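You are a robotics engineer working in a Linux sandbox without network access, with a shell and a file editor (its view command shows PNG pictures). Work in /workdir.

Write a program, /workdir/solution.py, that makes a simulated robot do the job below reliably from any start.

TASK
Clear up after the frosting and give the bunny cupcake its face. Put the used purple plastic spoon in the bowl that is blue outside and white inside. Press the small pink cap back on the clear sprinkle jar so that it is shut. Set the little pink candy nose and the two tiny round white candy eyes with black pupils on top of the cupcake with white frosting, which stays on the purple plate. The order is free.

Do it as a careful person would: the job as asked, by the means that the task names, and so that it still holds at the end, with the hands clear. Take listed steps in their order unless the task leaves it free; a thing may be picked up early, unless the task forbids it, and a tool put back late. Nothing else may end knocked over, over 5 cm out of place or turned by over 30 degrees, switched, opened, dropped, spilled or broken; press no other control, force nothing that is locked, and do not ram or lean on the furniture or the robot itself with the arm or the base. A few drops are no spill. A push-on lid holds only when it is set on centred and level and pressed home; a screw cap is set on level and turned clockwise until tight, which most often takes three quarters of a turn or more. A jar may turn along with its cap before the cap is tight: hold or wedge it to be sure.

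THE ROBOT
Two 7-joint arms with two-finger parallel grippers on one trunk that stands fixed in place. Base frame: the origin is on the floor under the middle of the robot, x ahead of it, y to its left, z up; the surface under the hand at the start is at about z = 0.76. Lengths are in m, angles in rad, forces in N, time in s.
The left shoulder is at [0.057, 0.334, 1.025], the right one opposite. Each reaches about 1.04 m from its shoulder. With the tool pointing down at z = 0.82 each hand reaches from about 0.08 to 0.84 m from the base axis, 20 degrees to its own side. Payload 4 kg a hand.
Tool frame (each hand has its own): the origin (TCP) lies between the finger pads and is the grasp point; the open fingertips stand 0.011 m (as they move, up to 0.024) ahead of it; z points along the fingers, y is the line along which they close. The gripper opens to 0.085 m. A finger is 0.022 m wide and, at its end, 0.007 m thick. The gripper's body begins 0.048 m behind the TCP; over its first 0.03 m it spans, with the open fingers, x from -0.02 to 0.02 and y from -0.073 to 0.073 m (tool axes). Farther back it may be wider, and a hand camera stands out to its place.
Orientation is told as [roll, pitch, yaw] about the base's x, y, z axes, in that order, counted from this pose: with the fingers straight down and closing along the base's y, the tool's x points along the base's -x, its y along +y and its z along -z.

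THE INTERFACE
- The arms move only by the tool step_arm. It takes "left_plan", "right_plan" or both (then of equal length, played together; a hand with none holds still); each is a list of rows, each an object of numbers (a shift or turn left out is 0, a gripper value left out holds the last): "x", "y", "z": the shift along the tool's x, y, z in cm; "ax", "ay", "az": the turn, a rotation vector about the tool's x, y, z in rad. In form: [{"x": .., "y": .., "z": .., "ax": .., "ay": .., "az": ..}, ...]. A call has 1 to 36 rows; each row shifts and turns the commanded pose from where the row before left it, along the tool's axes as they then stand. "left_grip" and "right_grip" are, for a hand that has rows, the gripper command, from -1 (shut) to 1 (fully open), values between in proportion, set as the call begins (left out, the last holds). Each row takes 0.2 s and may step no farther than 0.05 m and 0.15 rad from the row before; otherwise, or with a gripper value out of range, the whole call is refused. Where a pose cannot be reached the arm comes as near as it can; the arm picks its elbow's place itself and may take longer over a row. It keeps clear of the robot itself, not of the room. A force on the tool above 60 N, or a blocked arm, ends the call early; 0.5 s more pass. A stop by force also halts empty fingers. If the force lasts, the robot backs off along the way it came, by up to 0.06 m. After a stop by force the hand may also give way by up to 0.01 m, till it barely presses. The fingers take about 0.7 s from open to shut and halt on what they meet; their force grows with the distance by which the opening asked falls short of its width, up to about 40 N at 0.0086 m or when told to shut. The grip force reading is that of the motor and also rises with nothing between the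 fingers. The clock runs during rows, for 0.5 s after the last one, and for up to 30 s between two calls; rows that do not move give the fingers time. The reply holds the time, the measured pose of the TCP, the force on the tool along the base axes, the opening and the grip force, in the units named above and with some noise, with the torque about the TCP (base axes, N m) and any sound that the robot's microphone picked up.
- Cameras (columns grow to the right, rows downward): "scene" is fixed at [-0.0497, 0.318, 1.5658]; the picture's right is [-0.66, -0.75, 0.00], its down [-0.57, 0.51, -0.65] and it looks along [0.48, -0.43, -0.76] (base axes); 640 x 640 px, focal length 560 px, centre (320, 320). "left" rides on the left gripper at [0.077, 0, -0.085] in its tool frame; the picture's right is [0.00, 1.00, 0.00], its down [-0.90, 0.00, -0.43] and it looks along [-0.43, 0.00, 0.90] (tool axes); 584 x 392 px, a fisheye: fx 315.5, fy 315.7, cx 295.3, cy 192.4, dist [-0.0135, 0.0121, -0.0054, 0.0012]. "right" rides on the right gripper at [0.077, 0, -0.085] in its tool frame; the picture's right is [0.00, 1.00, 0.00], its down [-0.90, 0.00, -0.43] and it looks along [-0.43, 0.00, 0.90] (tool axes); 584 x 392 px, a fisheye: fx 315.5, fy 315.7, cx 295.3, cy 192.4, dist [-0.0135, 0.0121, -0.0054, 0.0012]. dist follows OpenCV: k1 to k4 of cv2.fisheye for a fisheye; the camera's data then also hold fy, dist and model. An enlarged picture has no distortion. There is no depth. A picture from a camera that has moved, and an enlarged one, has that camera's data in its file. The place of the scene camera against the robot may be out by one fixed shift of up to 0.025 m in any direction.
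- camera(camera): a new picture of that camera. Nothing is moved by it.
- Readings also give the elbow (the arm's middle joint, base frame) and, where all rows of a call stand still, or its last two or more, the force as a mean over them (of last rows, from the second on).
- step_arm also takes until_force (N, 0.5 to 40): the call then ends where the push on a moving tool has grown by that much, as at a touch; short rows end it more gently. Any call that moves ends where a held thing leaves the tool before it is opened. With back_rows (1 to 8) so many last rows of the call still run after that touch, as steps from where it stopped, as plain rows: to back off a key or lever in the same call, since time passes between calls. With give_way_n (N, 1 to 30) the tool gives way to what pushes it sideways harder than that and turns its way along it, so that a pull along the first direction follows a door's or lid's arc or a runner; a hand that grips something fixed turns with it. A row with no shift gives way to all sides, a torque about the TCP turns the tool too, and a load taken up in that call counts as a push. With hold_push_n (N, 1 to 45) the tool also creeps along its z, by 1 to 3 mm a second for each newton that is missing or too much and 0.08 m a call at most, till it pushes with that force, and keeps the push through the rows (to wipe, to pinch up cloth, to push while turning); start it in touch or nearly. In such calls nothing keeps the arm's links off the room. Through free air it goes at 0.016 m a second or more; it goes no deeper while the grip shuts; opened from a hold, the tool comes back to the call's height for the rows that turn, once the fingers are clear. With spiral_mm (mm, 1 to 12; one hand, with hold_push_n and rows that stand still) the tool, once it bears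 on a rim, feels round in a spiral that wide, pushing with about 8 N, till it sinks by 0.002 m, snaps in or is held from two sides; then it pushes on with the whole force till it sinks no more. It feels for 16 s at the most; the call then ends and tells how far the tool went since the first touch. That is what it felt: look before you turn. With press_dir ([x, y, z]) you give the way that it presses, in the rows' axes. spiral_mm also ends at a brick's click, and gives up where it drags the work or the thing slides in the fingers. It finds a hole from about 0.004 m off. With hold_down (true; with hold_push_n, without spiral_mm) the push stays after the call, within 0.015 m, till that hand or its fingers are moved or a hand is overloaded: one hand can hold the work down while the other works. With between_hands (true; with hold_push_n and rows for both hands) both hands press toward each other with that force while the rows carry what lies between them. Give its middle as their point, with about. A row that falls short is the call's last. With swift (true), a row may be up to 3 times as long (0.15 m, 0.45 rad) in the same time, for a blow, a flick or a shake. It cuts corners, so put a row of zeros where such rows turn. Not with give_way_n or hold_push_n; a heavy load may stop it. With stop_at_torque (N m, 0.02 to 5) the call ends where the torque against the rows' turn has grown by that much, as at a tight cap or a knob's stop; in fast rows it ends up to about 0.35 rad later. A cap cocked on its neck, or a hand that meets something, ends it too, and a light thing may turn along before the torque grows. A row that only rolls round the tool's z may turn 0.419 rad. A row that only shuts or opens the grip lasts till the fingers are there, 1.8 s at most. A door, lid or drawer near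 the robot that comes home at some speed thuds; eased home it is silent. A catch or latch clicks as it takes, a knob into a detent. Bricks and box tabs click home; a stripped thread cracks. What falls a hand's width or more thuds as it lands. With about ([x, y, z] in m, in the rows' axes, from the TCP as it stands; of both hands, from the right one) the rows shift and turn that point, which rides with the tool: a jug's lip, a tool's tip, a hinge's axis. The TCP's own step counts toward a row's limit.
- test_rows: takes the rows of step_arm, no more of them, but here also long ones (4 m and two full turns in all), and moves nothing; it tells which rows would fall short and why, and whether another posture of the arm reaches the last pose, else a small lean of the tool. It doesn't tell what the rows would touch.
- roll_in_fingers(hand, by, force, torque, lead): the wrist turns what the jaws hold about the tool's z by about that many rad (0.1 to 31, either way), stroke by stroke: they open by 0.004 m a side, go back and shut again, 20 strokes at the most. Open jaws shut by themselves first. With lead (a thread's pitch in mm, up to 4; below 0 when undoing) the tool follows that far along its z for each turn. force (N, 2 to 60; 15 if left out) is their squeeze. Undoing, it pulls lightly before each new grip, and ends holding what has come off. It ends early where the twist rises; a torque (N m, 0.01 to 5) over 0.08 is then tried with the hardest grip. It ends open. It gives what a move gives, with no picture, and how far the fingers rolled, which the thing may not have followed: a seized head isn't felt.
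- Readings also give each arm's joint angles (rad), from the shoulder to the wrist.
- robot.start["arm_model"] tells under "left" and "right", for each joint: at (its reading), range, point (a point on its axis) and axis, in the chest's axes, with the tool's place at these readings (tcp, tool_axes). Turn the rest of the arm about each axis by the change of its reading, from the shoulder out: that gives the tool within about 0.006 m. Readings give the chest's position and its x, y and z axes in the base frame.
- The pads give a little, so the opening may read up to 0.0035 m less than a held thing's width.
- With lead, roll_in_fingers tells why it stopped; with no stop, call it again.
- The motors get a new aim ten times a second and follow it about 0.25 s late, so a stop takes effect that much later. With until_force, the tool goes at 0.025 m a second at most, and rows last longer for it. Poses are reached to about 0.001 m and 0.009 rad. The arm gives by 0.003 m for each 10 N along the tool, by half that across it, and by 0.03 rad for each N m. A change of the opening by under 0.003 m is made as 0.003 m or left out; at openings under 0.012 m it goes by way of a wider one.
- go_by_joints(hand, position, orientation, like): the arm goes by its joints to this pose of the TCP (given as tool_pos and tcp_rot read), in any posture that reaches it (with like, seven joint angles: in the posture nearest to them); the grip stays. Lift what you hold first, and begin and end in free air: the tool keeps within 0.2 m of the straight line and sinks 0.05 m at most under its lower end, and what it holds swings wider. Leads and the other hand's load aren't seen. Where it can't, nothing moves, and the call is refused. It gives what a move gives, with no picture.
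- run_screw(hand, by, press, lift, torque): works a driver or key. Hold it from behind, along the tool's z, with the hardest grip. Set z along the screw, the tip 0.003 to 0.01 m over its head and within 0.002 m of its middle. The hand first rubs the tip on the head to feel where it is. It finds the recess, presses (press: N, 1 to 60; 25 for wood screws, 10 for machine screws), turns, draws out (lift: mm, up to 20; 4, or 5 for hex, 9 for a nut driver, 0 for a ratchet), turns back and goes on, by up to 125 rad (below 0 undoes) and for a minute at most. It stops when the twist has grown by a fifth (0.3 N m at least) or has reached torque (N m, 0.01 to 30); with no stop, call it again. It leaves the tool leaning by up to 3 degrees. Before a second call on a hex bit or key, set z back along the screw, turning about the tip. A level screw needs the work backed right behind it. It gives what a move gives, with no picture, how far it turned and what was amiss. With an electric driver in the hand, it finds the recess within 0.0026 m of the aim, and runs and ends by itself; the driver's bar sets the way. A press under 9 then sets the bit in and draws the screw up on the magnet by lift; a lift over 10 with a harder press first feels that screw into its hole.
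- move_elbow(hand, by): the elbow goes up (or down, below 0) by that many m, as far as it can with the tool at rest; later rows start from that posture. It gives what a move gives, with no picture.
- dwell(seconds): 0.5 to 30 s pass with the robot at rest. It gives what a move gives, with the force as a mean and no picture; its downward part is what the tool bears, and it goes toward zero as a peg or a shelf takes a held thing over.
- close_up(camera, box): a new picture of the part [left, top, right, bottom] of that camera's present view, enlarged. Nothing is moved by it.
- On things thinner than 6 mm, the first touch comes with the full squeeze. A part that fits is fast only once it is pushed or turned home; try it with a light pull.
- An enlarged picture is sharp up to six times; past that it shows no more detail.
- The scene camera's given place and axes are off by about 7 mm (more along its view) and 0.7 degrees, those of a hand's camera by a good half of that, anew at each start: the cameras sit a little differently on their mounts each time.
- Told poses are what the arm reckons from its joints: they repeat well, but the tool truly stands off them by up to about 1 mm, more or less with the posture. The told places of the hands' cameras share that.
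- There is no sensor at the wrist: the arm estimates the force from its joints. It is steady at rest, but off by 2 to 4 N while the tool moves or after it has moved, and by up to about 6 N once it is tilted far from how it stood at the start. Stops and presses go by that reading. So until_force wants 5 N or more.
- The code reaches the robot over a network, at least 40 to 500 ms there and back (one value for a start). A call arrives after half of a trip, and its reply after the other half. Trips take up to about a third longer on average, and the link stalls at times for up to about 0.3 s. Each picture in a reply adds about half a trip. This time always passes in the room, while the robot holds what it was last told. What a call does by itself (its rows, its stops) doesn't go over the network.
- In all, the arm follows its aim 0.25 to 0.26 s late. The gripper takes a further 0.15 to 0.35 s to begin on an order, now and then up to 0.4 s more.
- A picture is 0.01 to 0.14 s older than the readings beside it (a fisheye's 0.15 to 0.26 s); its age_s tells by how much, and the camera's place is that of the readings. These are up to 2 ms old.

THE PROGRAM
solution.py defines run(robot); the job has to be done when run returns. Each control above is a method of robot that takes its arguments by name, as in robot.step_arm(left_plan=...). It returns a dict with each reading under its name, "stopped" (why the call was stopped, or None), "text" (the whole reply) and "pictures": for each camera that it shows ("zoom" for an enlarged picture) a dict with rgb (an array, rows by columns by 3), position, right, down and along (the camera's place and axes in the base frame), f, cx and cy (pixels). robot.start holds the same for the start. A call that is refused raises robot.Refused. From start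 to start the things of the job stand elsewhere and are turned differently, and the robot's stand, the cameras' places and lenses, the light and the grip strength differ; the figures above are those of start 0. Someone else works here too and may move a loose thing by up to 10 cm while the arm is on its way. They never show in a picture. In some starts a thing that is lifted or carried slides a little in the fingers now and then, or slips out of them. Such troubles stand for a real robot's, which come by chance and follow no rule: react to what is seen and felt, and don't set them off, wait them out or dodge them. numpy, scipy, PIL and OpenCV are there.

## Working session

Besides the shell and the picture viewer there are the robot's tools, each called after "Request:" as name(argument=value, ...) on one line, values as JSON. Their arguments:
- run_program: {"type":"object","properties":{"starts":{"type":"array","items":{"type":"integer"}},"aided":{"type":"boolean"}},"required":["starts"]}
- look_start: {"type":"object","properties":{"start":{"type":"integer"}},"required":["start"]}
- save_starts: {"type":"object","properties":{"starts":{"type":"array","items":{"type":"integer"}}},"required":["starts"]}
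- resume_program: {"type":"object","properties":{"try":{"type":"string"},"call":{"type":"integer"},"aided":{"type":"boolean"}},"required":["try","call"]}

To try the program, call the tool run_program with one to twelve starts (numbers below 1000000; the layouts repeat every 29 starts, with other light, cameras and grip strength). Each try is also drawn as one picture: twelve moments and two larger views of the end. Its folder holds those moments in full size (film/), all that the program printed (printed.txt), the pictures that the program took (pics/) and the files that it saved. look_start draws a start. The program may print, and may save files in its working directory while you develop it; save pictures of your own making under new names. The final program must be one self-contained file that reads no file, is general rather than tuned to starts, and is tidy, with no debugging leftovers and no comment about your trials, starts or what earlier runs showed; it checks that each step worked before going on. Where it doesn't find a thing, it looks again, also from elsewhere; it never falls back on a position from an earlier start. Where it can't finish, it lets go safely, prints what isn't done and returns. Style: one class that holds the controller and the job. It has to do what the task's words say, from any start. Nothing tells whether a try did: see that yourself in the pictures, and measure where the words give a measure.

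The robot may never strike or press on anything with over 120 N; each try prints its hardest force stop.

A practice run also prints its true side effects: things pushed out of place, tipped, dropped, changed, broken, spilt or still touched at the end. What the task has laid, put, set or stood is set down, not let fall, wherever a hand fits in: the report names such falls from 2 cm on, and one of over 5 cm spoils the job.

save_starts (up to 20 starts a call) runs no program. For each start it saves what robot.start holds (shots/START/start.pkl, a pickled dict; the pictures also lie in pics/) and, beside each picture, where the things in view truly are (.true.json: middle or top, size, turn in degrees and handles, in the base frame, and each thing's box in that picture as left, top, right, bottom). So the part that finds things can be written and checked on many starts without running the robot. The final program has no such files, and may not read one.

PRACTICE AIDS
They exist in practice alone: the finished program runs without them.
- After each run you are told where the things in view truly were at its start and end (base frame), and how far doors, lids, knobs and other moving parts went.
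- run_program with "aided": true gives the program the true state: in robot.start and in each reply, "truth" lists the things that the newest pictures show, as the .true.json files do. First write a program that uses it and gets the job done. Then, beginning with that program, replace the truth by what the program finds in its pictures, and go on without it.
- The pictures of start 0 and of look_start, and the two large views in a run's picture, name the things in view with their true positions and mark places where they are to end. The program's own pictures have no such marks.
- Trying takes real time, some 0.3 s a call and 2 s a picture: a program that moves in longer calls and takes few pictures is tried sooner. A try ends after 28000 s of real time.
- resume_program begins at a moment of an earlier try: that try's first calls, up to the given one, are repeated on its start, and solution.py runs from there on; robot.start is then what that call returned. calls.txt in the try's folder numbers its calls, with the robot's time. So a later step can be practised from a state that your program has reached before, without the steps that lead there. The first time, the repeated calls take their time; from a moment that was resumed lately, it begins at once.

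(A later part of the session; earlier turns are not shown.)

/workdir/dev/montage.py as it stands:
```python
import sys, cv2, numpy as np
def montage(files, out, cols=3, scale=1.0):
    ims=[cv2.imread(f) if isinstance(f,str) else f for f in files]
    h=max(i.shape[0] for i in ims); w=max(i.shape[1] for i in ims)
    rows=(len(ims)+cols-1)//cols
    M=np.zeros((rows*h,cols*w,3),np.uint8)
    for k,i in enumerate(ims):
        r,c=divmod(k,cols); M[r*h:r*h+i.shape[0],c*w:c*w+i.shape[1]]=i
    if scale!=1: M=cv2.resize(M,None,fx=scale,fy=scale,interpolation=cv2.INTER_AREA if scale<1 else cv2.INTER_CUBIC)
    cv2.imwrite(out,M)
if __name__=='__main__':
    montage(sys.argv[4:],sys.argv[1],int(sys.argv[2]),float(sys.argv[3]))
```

View /workdir/tmp/m1.png

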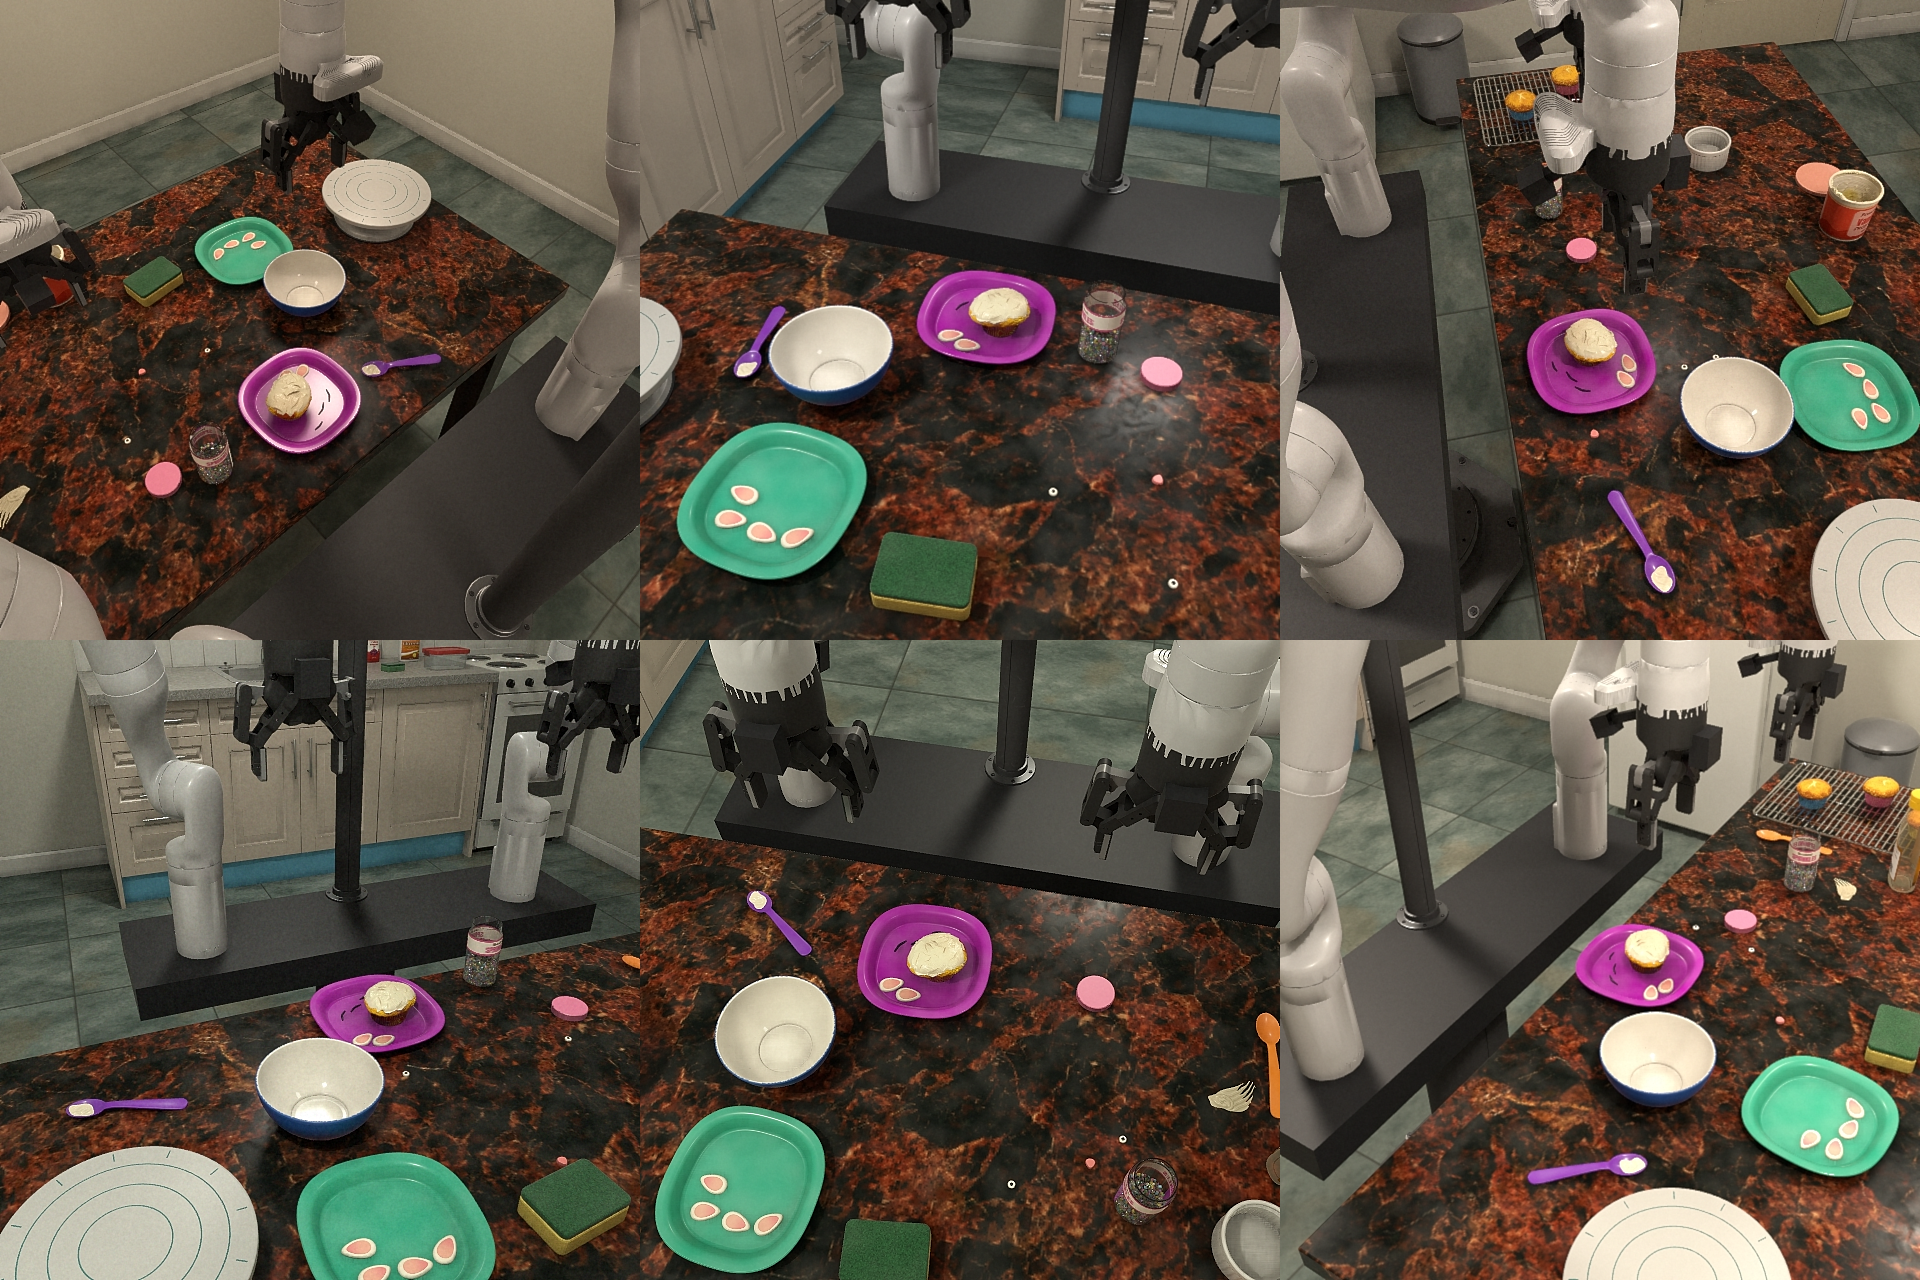

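View /workdir/tmp/m2.png

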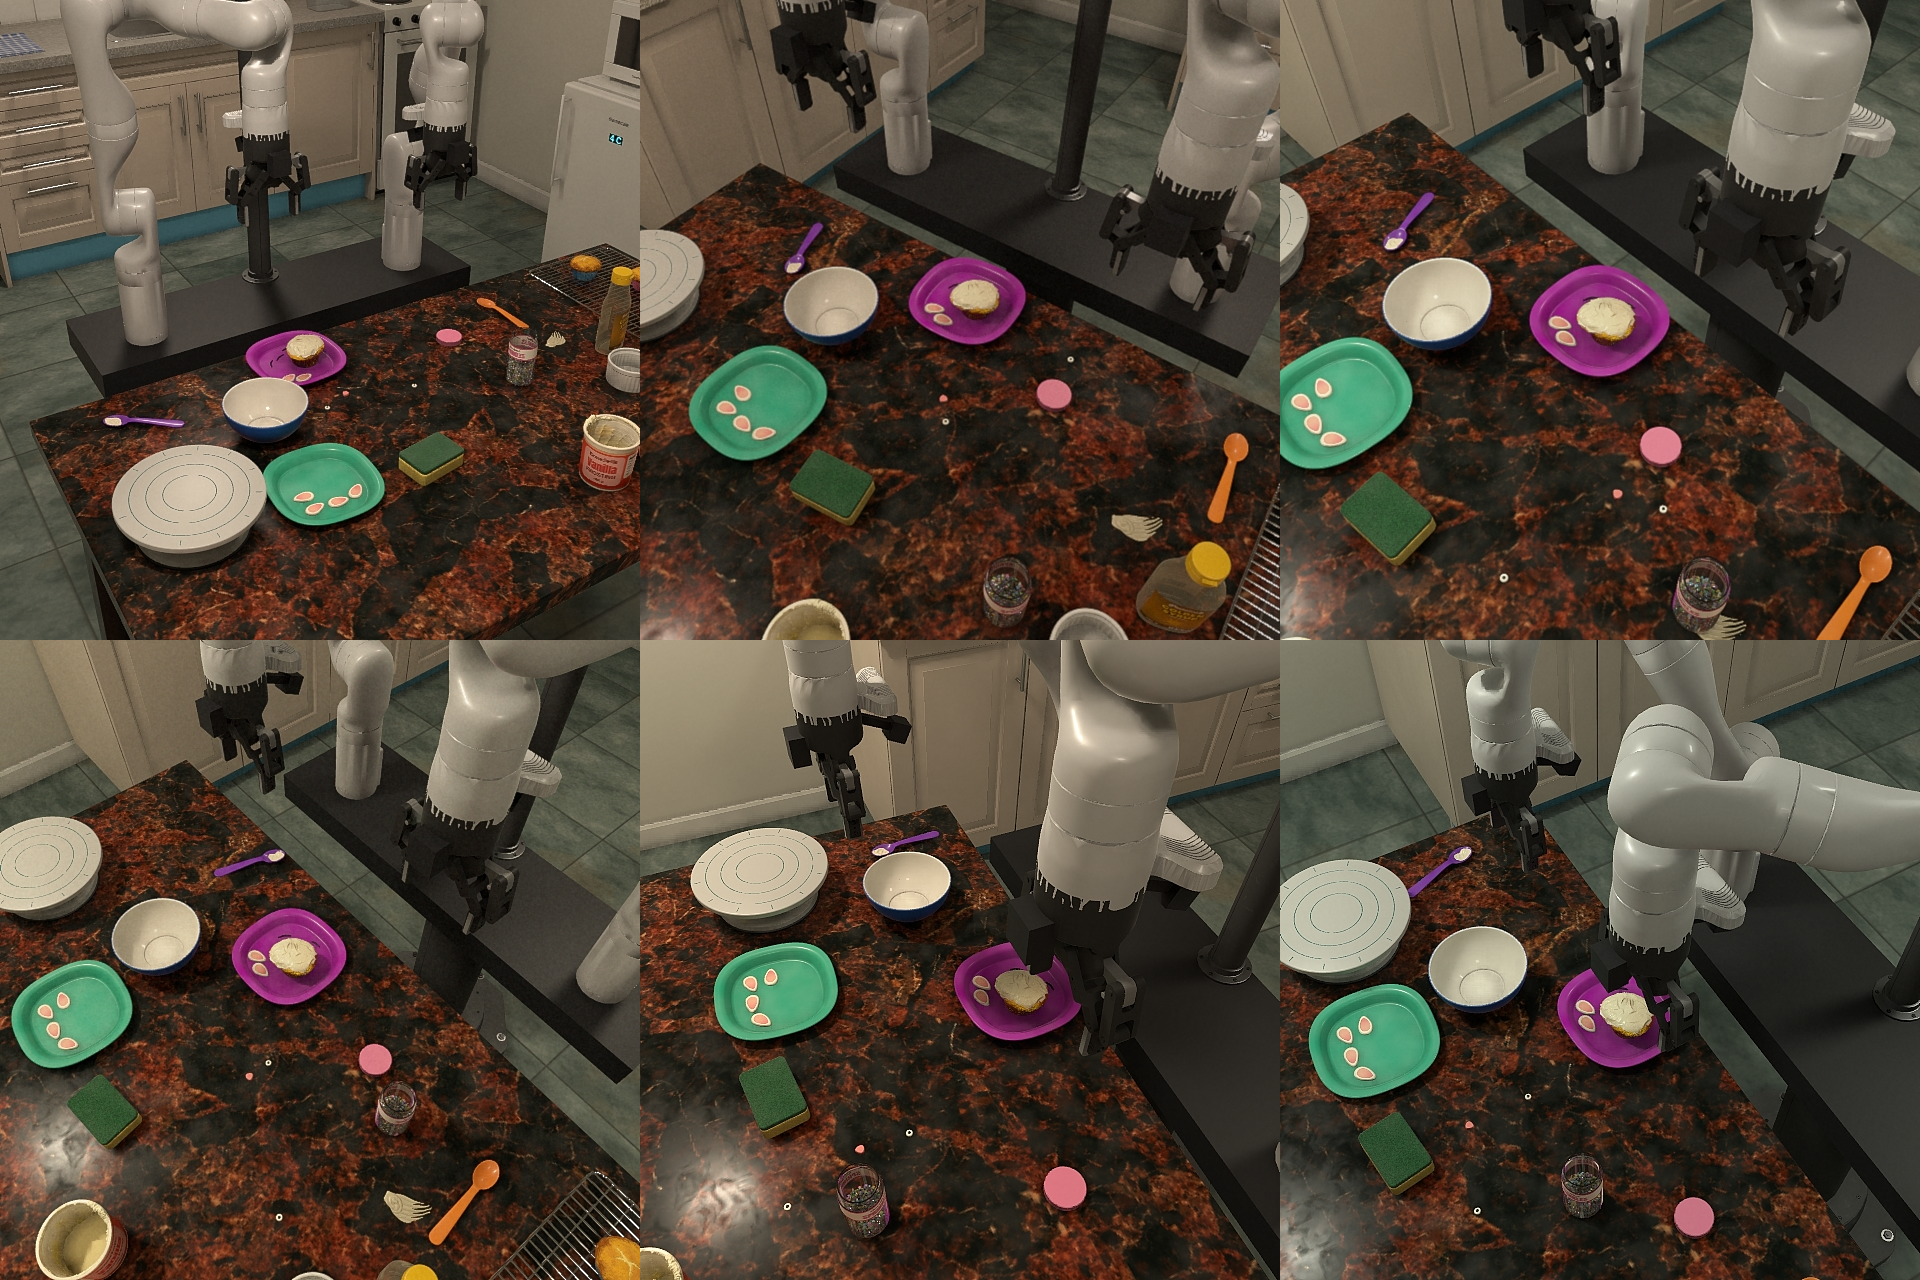

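View /workdir/tmp/m3.png

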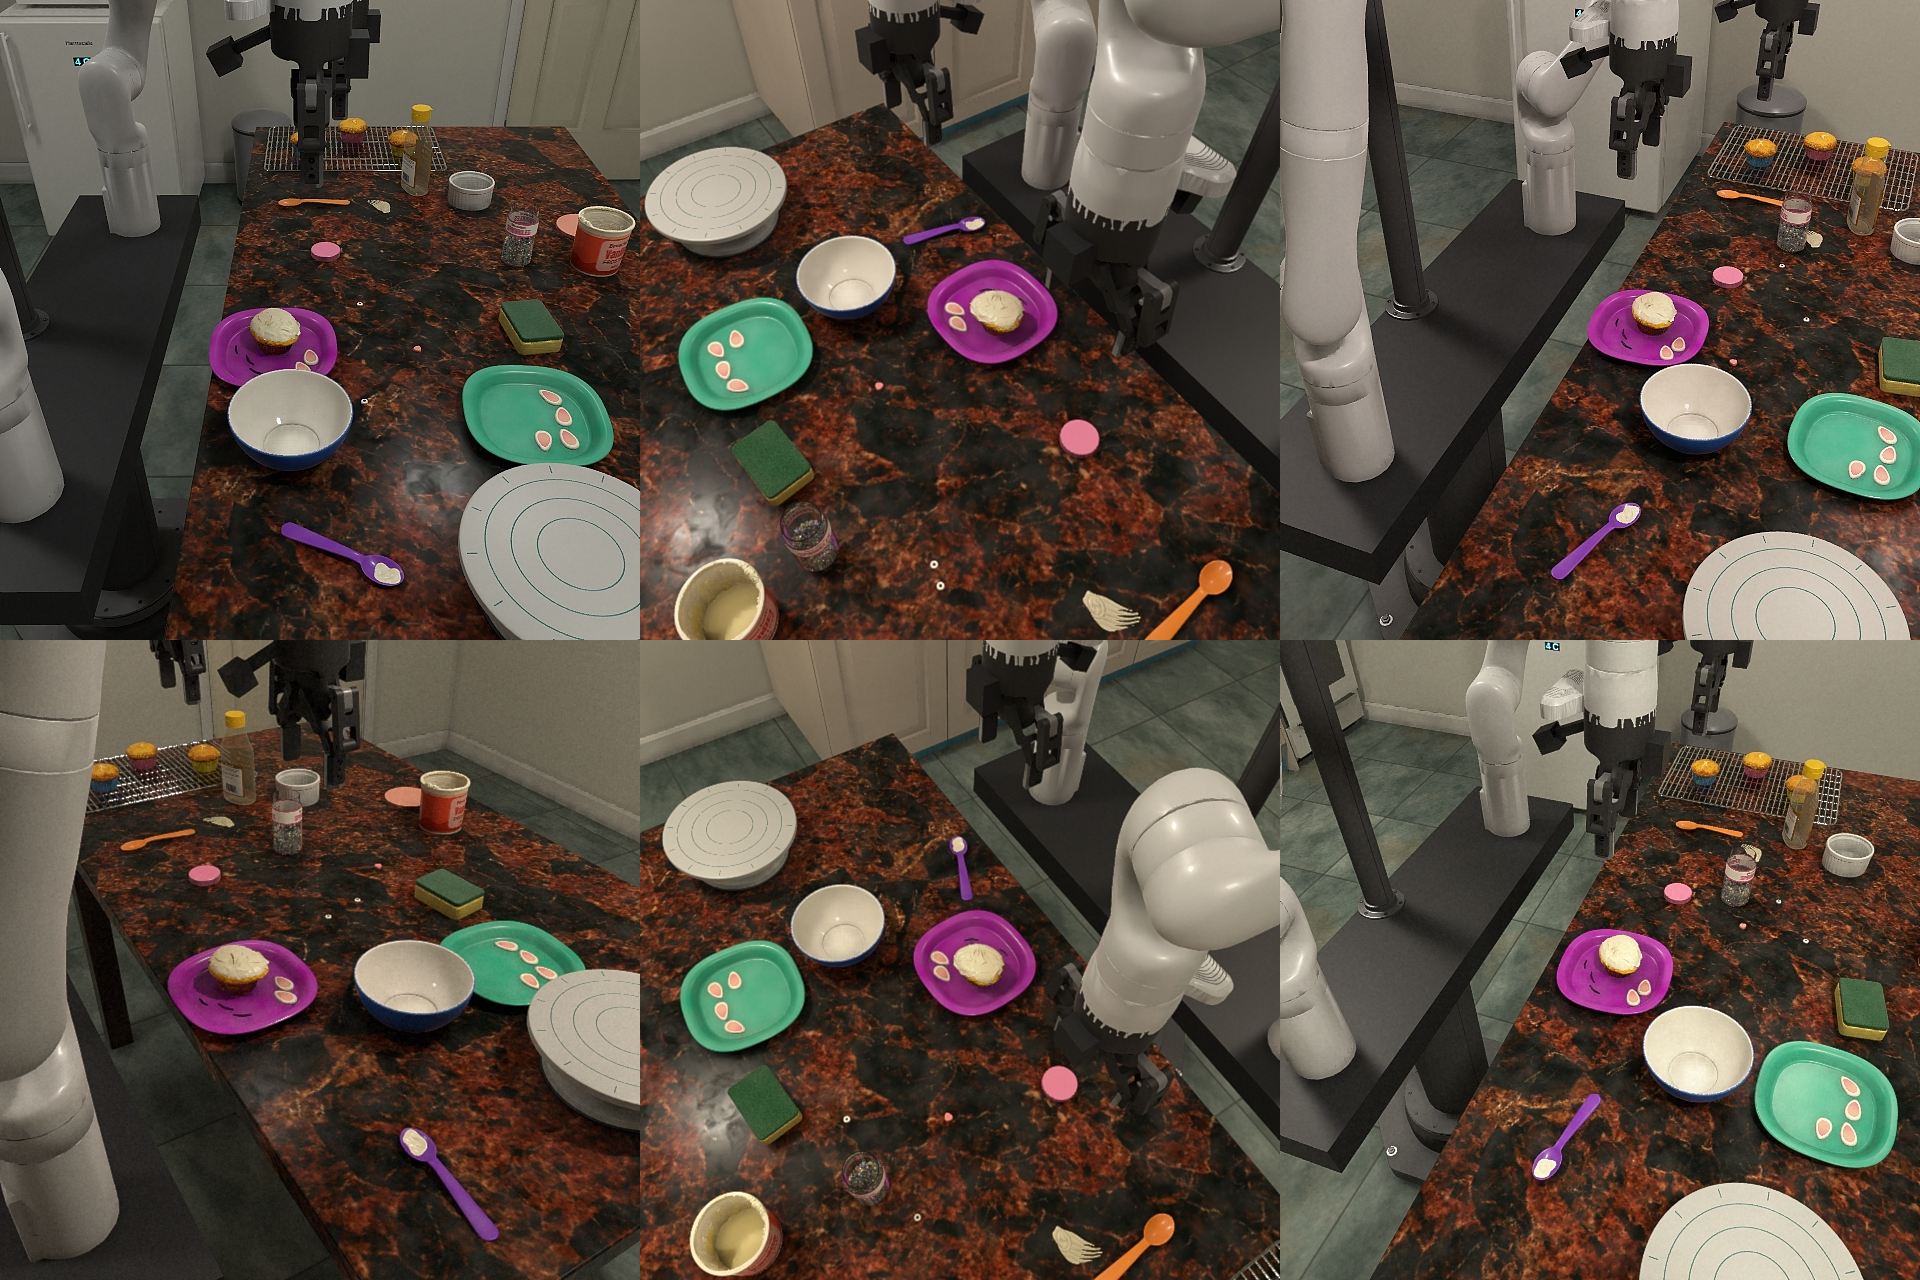

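```bash
cd /workdir; python3 dev/montage.py tmp/m1.png 3 1 shots/{0,1,2,3,4,5}/pics/000_{left,right}.png
python3 - <<'EOF'
import json,pickle,collections
seen={}
for s in range(19):
    allt=[]
    for c in ['scene','left','right']:
        d=json.load(open(f'/workdir/shots/{s}/pics/000_{c}.true.json'))
        for t in d['things']:
            seen.setdefault(t['name'],{k:v for k,v in t.items() if k!='box'})
            if 'eye' in t['name'] and t['centre'] not in allt: allt.append(t['centre'])
    print(s,allt)
for k,v in seen.items(): print(v)
EOF
```

```text
0 []
1 [[0.712, 0.178, 0.762], [0.642, 0.044, 0.762]]
2 []
3 [[0.526, -0.157, 0.762]]
4 [[0.576, 0.244, 0.762], [0.657, 0.119, 0.762]]
5 [[0.373, 0.19, 0.762]]
6 []
7 []
8 [[0.678, 0.131, 0.762], [0.487, 0.199, 0.762]]
9 [[0.738, 0.276, 0.762]]
10 [[0.702, 0.131, 0.762], [0.533, 0.096, 0.762]]
11 [[0.673, -0.011, 0.762], [0.538, -0.128, 0.762]]
12 [[0.477, -0.196, 0.762]]
13 [[0.633, 0.169, 0.762], [0.64, 0.194, 0.762]]
14 []
15 []
16 [[0.722, 0.071, 0.762], [0.701, 0.239, 0.762]]
17 []
18 [[0.687, 0.001, 0.762], [0.545, -0.051, 0.762]]
{'name': 'plastic spoon', 'centre': [0.295, -0.181, 0.766], 'size': [0.145, 0.032, 0.012], 'yaw': 63.0, 'tilt': 0, 'foot_top_z': [0.76, 0.772]}
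{'name': 'cereal bowl', 'centre': [0.518, -0.15, 0.794], 'size': [0.15, 0.148, 0.068], 'yaw': 90.0, 'tilt': 0, 'foot_top_z': [0.76, 0.828]}
{'name': 'sprinkle jar', 'centre': [0.346, 0.171, 0.812], 'size': [0.052, 0.052, 0.104], 'yaw': -173.0, 'tilt': 0, 'foot_top_z': [0.76, 0.864]}
{'name': 'candy nose', 'centre': [0.575, 0.167, 0.762], 'size': [0.012, 0.012, 0.005], 'yaw': 112.0, 'tilt': 0, 'foot_top_z': [0.76, 0.765]}
{'name': 'frosted cupcake', 'centre': [0.355, 0.019, 0.789], 'corners': [[0.325, 0.042, 0.796], [0.341, -0.014, 0.796], [0.388, -0.006, 0.792], [0.368, 0.055, 0.795]], 'top_z': 0.811}
{'name': 'golden syrup bottle flip lid', 'centre': [0.57, 0.5, 0.931], 'handles': [[0.59, 0.507, 0.928]], 'moves': 'turns', 'axis': [0.34, -0.94, 0.0], 'pivot': [0.552, 0.494, 0.927], 'now': -0.0, 'shut_open': [0.0, 150.0]}
{'name': 'jar cap', 'centre': [0.38, 0.24, 0.765], 'size': [0.054, 0.054, 0.01], 'yaw': 90.0, 'tilt': 0, 'foot_top_z': [0.76, 0.77]}
{'name': 'golden syrup bottle', 'centre': [0.57, 0.5, 0.843], 'size': [0.072, 0.046, 0.166], 'yaw': 110.0, 'tilt': 0, 'foot_top_z': [0.76, 0.926]}
{'name': 'sugar bunny ear', 'centre': [0.395, -0.039, 0.765], 'size': [0.035, 0.022, 0.004], 'yaw': 114.0, 'tilt': 0, 'foot_top_z': [0.763, 0.767]}
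{'name': 'liquorice whisker', 'centre': [0.331, -0.043, 0.764], 'size': [0.025, 0.005, 0.003], 'yaw': 150.0, 'tilt': 0, 'foot_top_z': [0.763, 0.766]}
{'name': 'plastic plate', 'centre': [0.353, 0.0, 0.77], 'size': [0.184, 0.184, 0.019], 'yaw': 93.0, 'tilt': 0, 'foot_top_z': [0.76, 0.779]}
{'name': 'ramekin', 'centre': [0.675, 0.445, 0.783], 'size': [0.09, 0.088, 0.046], 'yaw': 90.0, 'tilt': 0, 'foot_top_z': [0.76, 0.806]}
{'name': 'candy eye', 'centre': [0.712, 0.178, 0.762], 'size': [0.009, 0.009, 0.004], 'yaw': 156.0, 'tilt': 0, 'foot_top_z': [0.76, 0.764]}
{'name': 'plain cupcake in a blue case', 'centre': [0.389, 0.655, 0.801], 'corners': [[0.356, 0.659, 0.809], [0.397, 0.618, 0.81], [0.423, 0.659, 0.81], [0.391, 0.691, 0.81]], 'top_z': 0.825}
{'name': 'turntable platter', 'centre': [0.615, -0.43, 0.823], 'moves': 'turns', 'axis': [0.0, 0.0, 1.0], 'pivot': [0.615, -0.43, 0.82], 'now': 0.0, 'shut_open': [0.0, 360.0]}
{'name': 'sponge', 'centre': [0.735, -0.049, 0.776], 'corners': [[0.699, -0.009, 0.763], [0.712, -0.097, 0.763], [0.771, -0.089, 0.777], [0.758, 0.0, 0.789]], 'top_z': 0.792}
```

View /workdir/tmp/m1.png

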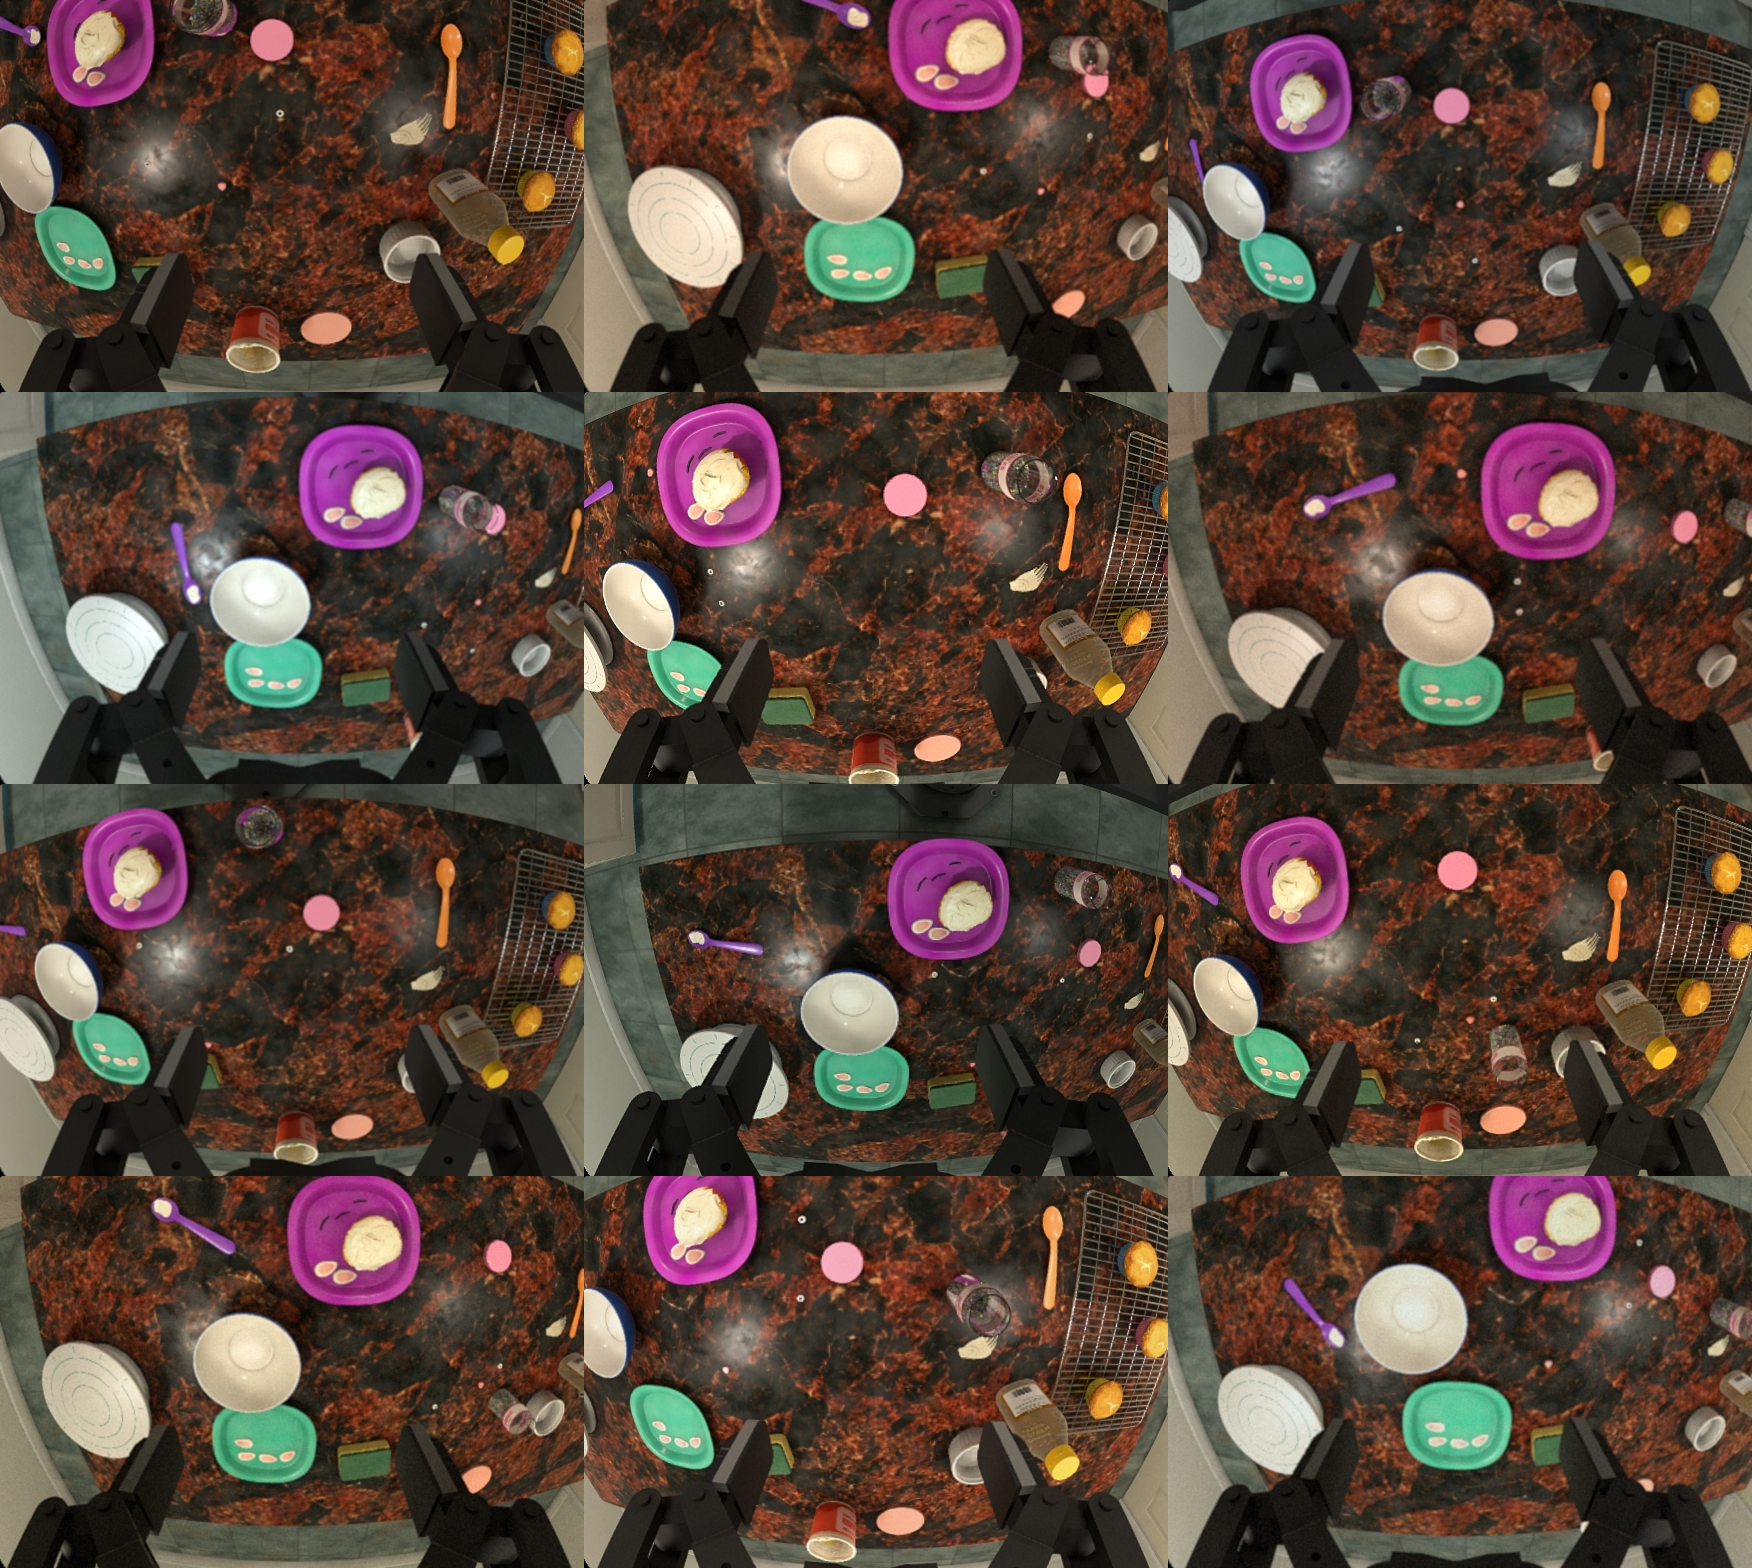

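```bash
cd /workdir; cat > solution.py <<'EOF'
import numpy as np, pickle, time, cv2
from scipy.spatial.transform import Rotation as Rot
R0=np.diag([-1.,1.,-1.])
def rot(rpy): return Rot.from_euler('xyz',rpy).as_matrix()@R0
class P:
    def __init__(s,robot):
        s.r=robot; s.last=robot.start; s.log=[]
    def rec(s,tag,rep):
        if 'left_tool_pos' in rep: s.last=rep
        s.log.append((tag,rep))
        print('==',tag,list(rep.get('pictures',{}).keys()),rep.get('stopped'), list(rep.keys()) if len(s.log)<4 else '')
        print(rep['text'] if len(s.log)<5 else '\n'.join(l for l in rep['text'].split('\n') if not l.startswith(('right','chest','left_joint','left_elbow'))))
        return rep
    def pose(s,h): return np.array(s.last[h+'_tool_pos']),rot(s.last[h+'_tcp_rot'])
    def move(s,h,p,yaw=0,tag='move',step=0.04,grip=None,rpy=None,**kw):
        p0,Ra=s.pose(h); Rb=rot([0,0,yaw] if rpy is None else rpy)
        rv=Rot.from_matrix(Ra.T@Rb).as_rotvec(); d=np.array(p)-p0
        n=int(max(1,np.ceil(np.linalg.norm(d)/step),np.ceil(np.linalg.norm(rv)/0.14)))
        rows=[];R=Ra
        for i in range(n):
            t=R.T@d/n*100
            rows.append(dict(x=t[0],y=t[1],z=t[2],ax=rv[0]/n,ay=rv[1]/n,az=rv[2]/n))
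            R=R@Rot.from_rotvec(rv/n).as_matrix()
        rows=[{k:float(v) for k,v in r.items()} for r in rows]
        a={h+'_plan':rows}
        if grip is not None: a[h+'_grip']=grip
        print('target',np.round(p,4),yaw)
        return s.rec(tag,s.r.step_arm(**a,**kw))
def run(robot):
    s=P(robot)
    print([m for m in dir(robot) if not m.startswith('_')])
    h='left'
    s.move(h,[0.55,0.2,0.98],0)
    s.rec('cam',robot.camera(camera='left'))
    s.rec('zoom',robot.close_up(camera='left',box=[200,100,400,300]))
    s.move(h,[0.575,0.167,0.84],0)
    s.rec('cam nose',robot.camera(camera='left'))
    s.rec('zoom nose',robot.close_up(camera='left',box=[245,140,345,240]))
    s.move(h,[0.50,0.24,0.84],0)
    s.rec('cam eye',robot.camera(camera='left'))
    s.rec('zoom eye',robot.close_up(camera='left',box=[195,60,395,260]))
    for g in [-1,-0.5,0.27,1]:
        s.move(h,[0.56,0.27,0.80],0,grip=g)
        s.rec('dwell',robot.dwell(seconds=0.8))
        s.rec('cam fingers',robot.camera(camera='left'))
        s.move(h,[0.56,0.27,0.765],0,step=0.002,until_force=6,tag='touch %g'%g)
        s.rec('dwell',robot.dwell(seconds=0.8))
    s.move(h,[0.56,0.27,0.95],0)
    s.move(h,[0.36,0.171,0.95],0)
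    s.rec('cam jar',robot.camera(camera='left'))
    s.rec('zoom jar',robot.close_up(camera='left',box=[195,100,395,300]))
    s.move(h,[0.42,0.171,0.95],0)
    s.rec('cam jar',robot.camera(camera='left'))
    s.move(h,[0.36,0.24,0.95],1.57)
    s.rec('cam jar',robot.camera(camera='left'))
    s.move(h,[0.36,0.30,0.95],0)
    s.move('right',[0.45,-0.3,1.1],0)
    s.move(h,[0.36,0.02,0.95],0)
    s.move(h,[0.36,0.02,0.89],0)
    s.rec('cam cake',robot.camera(camera='left'))
    s.rec('zoom cake',robot.close_up(camera='left',box=[195,100,395,300]))
    s.rec('zoom scene',robot.close_up(camera='scene',box=[130,400,250,520]))
    s.rec('zoom scene',robot.close_up(camera='scene',box=[240,340,360,460]))
    pickle.dump(s.log,open('log.pkl','wb'))
EOF
```

```text
(no output)
```

Request:
run_program(starts=[0], aided=true)

```text
start 0: the program ran to its end; ended at 63 s after 45 calls; force stops 0; side effects: none; picture: runs/003_start0/film.png
truly, at the start (base frame, m): plastic spoon middle [0.295, -0.181, 0.766], turned 63.0 degrees; cereal bowl middle [0.518, -0.15, 0.794], turned 90.0 degrees; sprinkle jar middle [0.346, 0.171, 0.812], turned -173.0 degrees; candy nose middle [0.575, 0.167, 0.762], turned 112.0 degrees; frosted cupcake middle [0.355, 0.019, 0.789]; golden syrup bottle flip lid middle [0.57, 0.5, 0.931], turned to -0.0 degrees (shut 0.0, open 150.0); jar cap middle [0.38, 0.24, 0.765], turned 90.0 degrees; golden syrup bottle middle [0.57, 0.5, 0.843], turned 110.0 degrees; sugar bunny ear middle [0.395, -0.039, 0.765], turned 114.0 degrees; sugar bunny ear middle [0.407, -0.012, 0.765], turned 98.0 degrees; liquorice whisker middle [0.331, -0.043, 0.764], turned 150.0 degrees; plastic plate middle [0.353, 0.0, 0.77], turned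 93.0 degrees; plastic spoon middle [0.413, 0.475, 0.766], turned -174.0 degrees; liquorice whisker middle [0.319, -0.018, 0.764], turned 120.0 degrees; liquorice whisker middle [0.298, 0.006, 0.764], turned 90.0 degrees; ramekin middle [0.675, 0.445, 0.783], turned 90.0 degrees
truly, at the end (base frame, m): plastic spoon middle [0.295, -0.181, 0.766], turned 63.0 degrees; cereal bowl middle [0.518, -0.15, 0.794], turned 90.0 degrees; sprinkle jar middle [0.346, 0.171, 0.812], turned -173.0 degrees; candy nose middle [0.575, 0.167, 0.762], turned 112.0 degrees; frosted cupcake middle [0.355, 0.019, 0.789]; candy eye middle [0.474, 0.249, 0.762], turned -170.0 degrees; candy eye middle [0.541, 0.056, 0.762], turned -127.0 degrees; plastic plate middle [0.353, 0.0, 0.77], turned 93.0 degrees; sugar bunny ear middle [0.407, -0.012, 0.765], turned 98.0 degrees; liquorice whisker middle [0.319, -0.018, 0.764], turned 120.0 degrees; liquorice whisker middle [0.298, 0.006, 0.764], turned 90.0 degrees; sugar bunny ear middle [0.395, -0.039, 0.765], turned 114.0 degrees; liquorice whisker middle [0.331, -0.043, 0.764], turned 150.0 degrees; jar cap middle [0.38, 0.24, 0.765], turned 90.0 degrees; turntable platter middle [0.615, -0.43, 0.823], turned to 0.0 degrees (shut 0.0, open 360.0); cake turntable middle [0.615, -0.43, 0.786], turned 90.0 degrees
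truly, parts that move: golden syrup bottle flip lid turns from 0 (shut) to 150 (open) degrees: -0 at the start, -0 to -0 on the way, -0 at the end; turntable platter turns from 0 (shut) to 360 (open) degrees: 0 at the start, 0 to 0 on the way, 0 at the end
 z of: [0.873, -6.283]
target [0.36  0.171 0.95 ] 0
== move [] None 
time_s: 45.5
left_tool_pos: [0.3604, 0.1709, 0.9504]
left_tcp_rot: [0.002, 0.005, 0.002]
left_force: [0.1, 1.2, -0.1]
left_ft_torque: [-0.27, -0.07, 0.0]
left_width: 0.085
left_grasp_force: 0.1
left joints allow a turn about the tool's z of: [1.745, -5.76]
== cam jar ['left'] None 
taken
== zoom jar ['zoom'] None 
2.70 times; it has an f, cx and cy of its own
target [0.42  0.171 0.95 ] 0
== move [] None 
time_s: 48.1
left_tool_pos: [0.4196, 0.1707, 0.9504]
left_tcp_rot: [0.0, -0.003, 0.002]
left_force: [0.0, 0.3, 0.3]
left_ft_torque: [-0.09, 0.02, -0.02]
left_width: 0.085
left_grasp_force: 0.0
left joints allow a turn about the tool's z of: [1.571, -5.934]
== cam jar ['left'] None 
taken
target [0.36 0.24 0.95] 1.57
== move [] None 
time_s: 51.6
left_tool_pos: [0.3601, 0.241, 0.951]
left_tcp_rot: [-0.002, 0.0, 1.567]
left_force: [-0.2, 0.2, 0.5]
left_ft_torque: [0.08, -0.06, -0.09]
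left_width: 0.085
left_grasp_force: 0.0
left joints allow a turn about the tool's z of: [3.316, -4.363]
== cam jar ['left'] None 
taken
target [0.36 0.3  0.95] 0
== move [] None 
time_s: 55.1
left_tool_pos: [0.3598, 0.2998, 0.9502]
left_tcp_rot: [0.0, 0.005, 0.0]
left_force: [0.1, 0.0, 1.2]
left_ft_torque: [0.05, 0.04, -0.03]
left_width: 0.085
left_grasp_force: 0.0
left joints allow a turn about the tool's z of: [1.571, -6.109]
target [ 0.45 -0.3   1.1 ] 0
== move [] None 
time_s: 57.6
left_tool_pos: [0.3599, 0.2996, 0.9502]
left_tcp_rot: [0.002, 0.005, 0.003]
left_force: [-0.6, 0.1, 0.7]
left_ft_torque: [0.02, -0.17, -0.09]
left_width: 0.085
left_grasp_force: 0.0
target [0.36 0.02 0.95] 0
== move [] None 
time_s: 60.5
left_tool_pos: [0.3604, 0.0206, 0.9501]
left_tcp_rot: [-0.002, 0.0, -0.004]
left_force: [-0.5, 2.0, 1.0]
left_ft_torque: [-0.26, -0.01, -0.04]
left_width: 0.085
left_grasp_force: 0.0
left joints allow a turn about the tool's z of: [1.745, -6.283]
target [0.36 0.02 0.89] 0
== move [] None 
time_s: 61.6
left_tool_pos: [0.3601, 0.0198, 0.8889]
left_tcp_rot: [-0.002, 0.002, -0.004]
left_force: [-0.6, 0.4, 1.3]
left_ft_torque: [-0.09, -0.19, 0.1]
left_width: 0.085
left_grasp_force: 0.0
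left joints allow a turn about the tool's z of: [1.745, -6.283]
== cam cake ['left'] None 
taken
== zoom cake ['zoom'] None 
2.70 times; it has an f, cx and cy of its own
== zoom scene ['zoom'] None 
5.33 times; it has an f, cx and cy of its own
== zoom scene ['zoom'] None 
5.33 times; it has an f, cx and cy of its own
```

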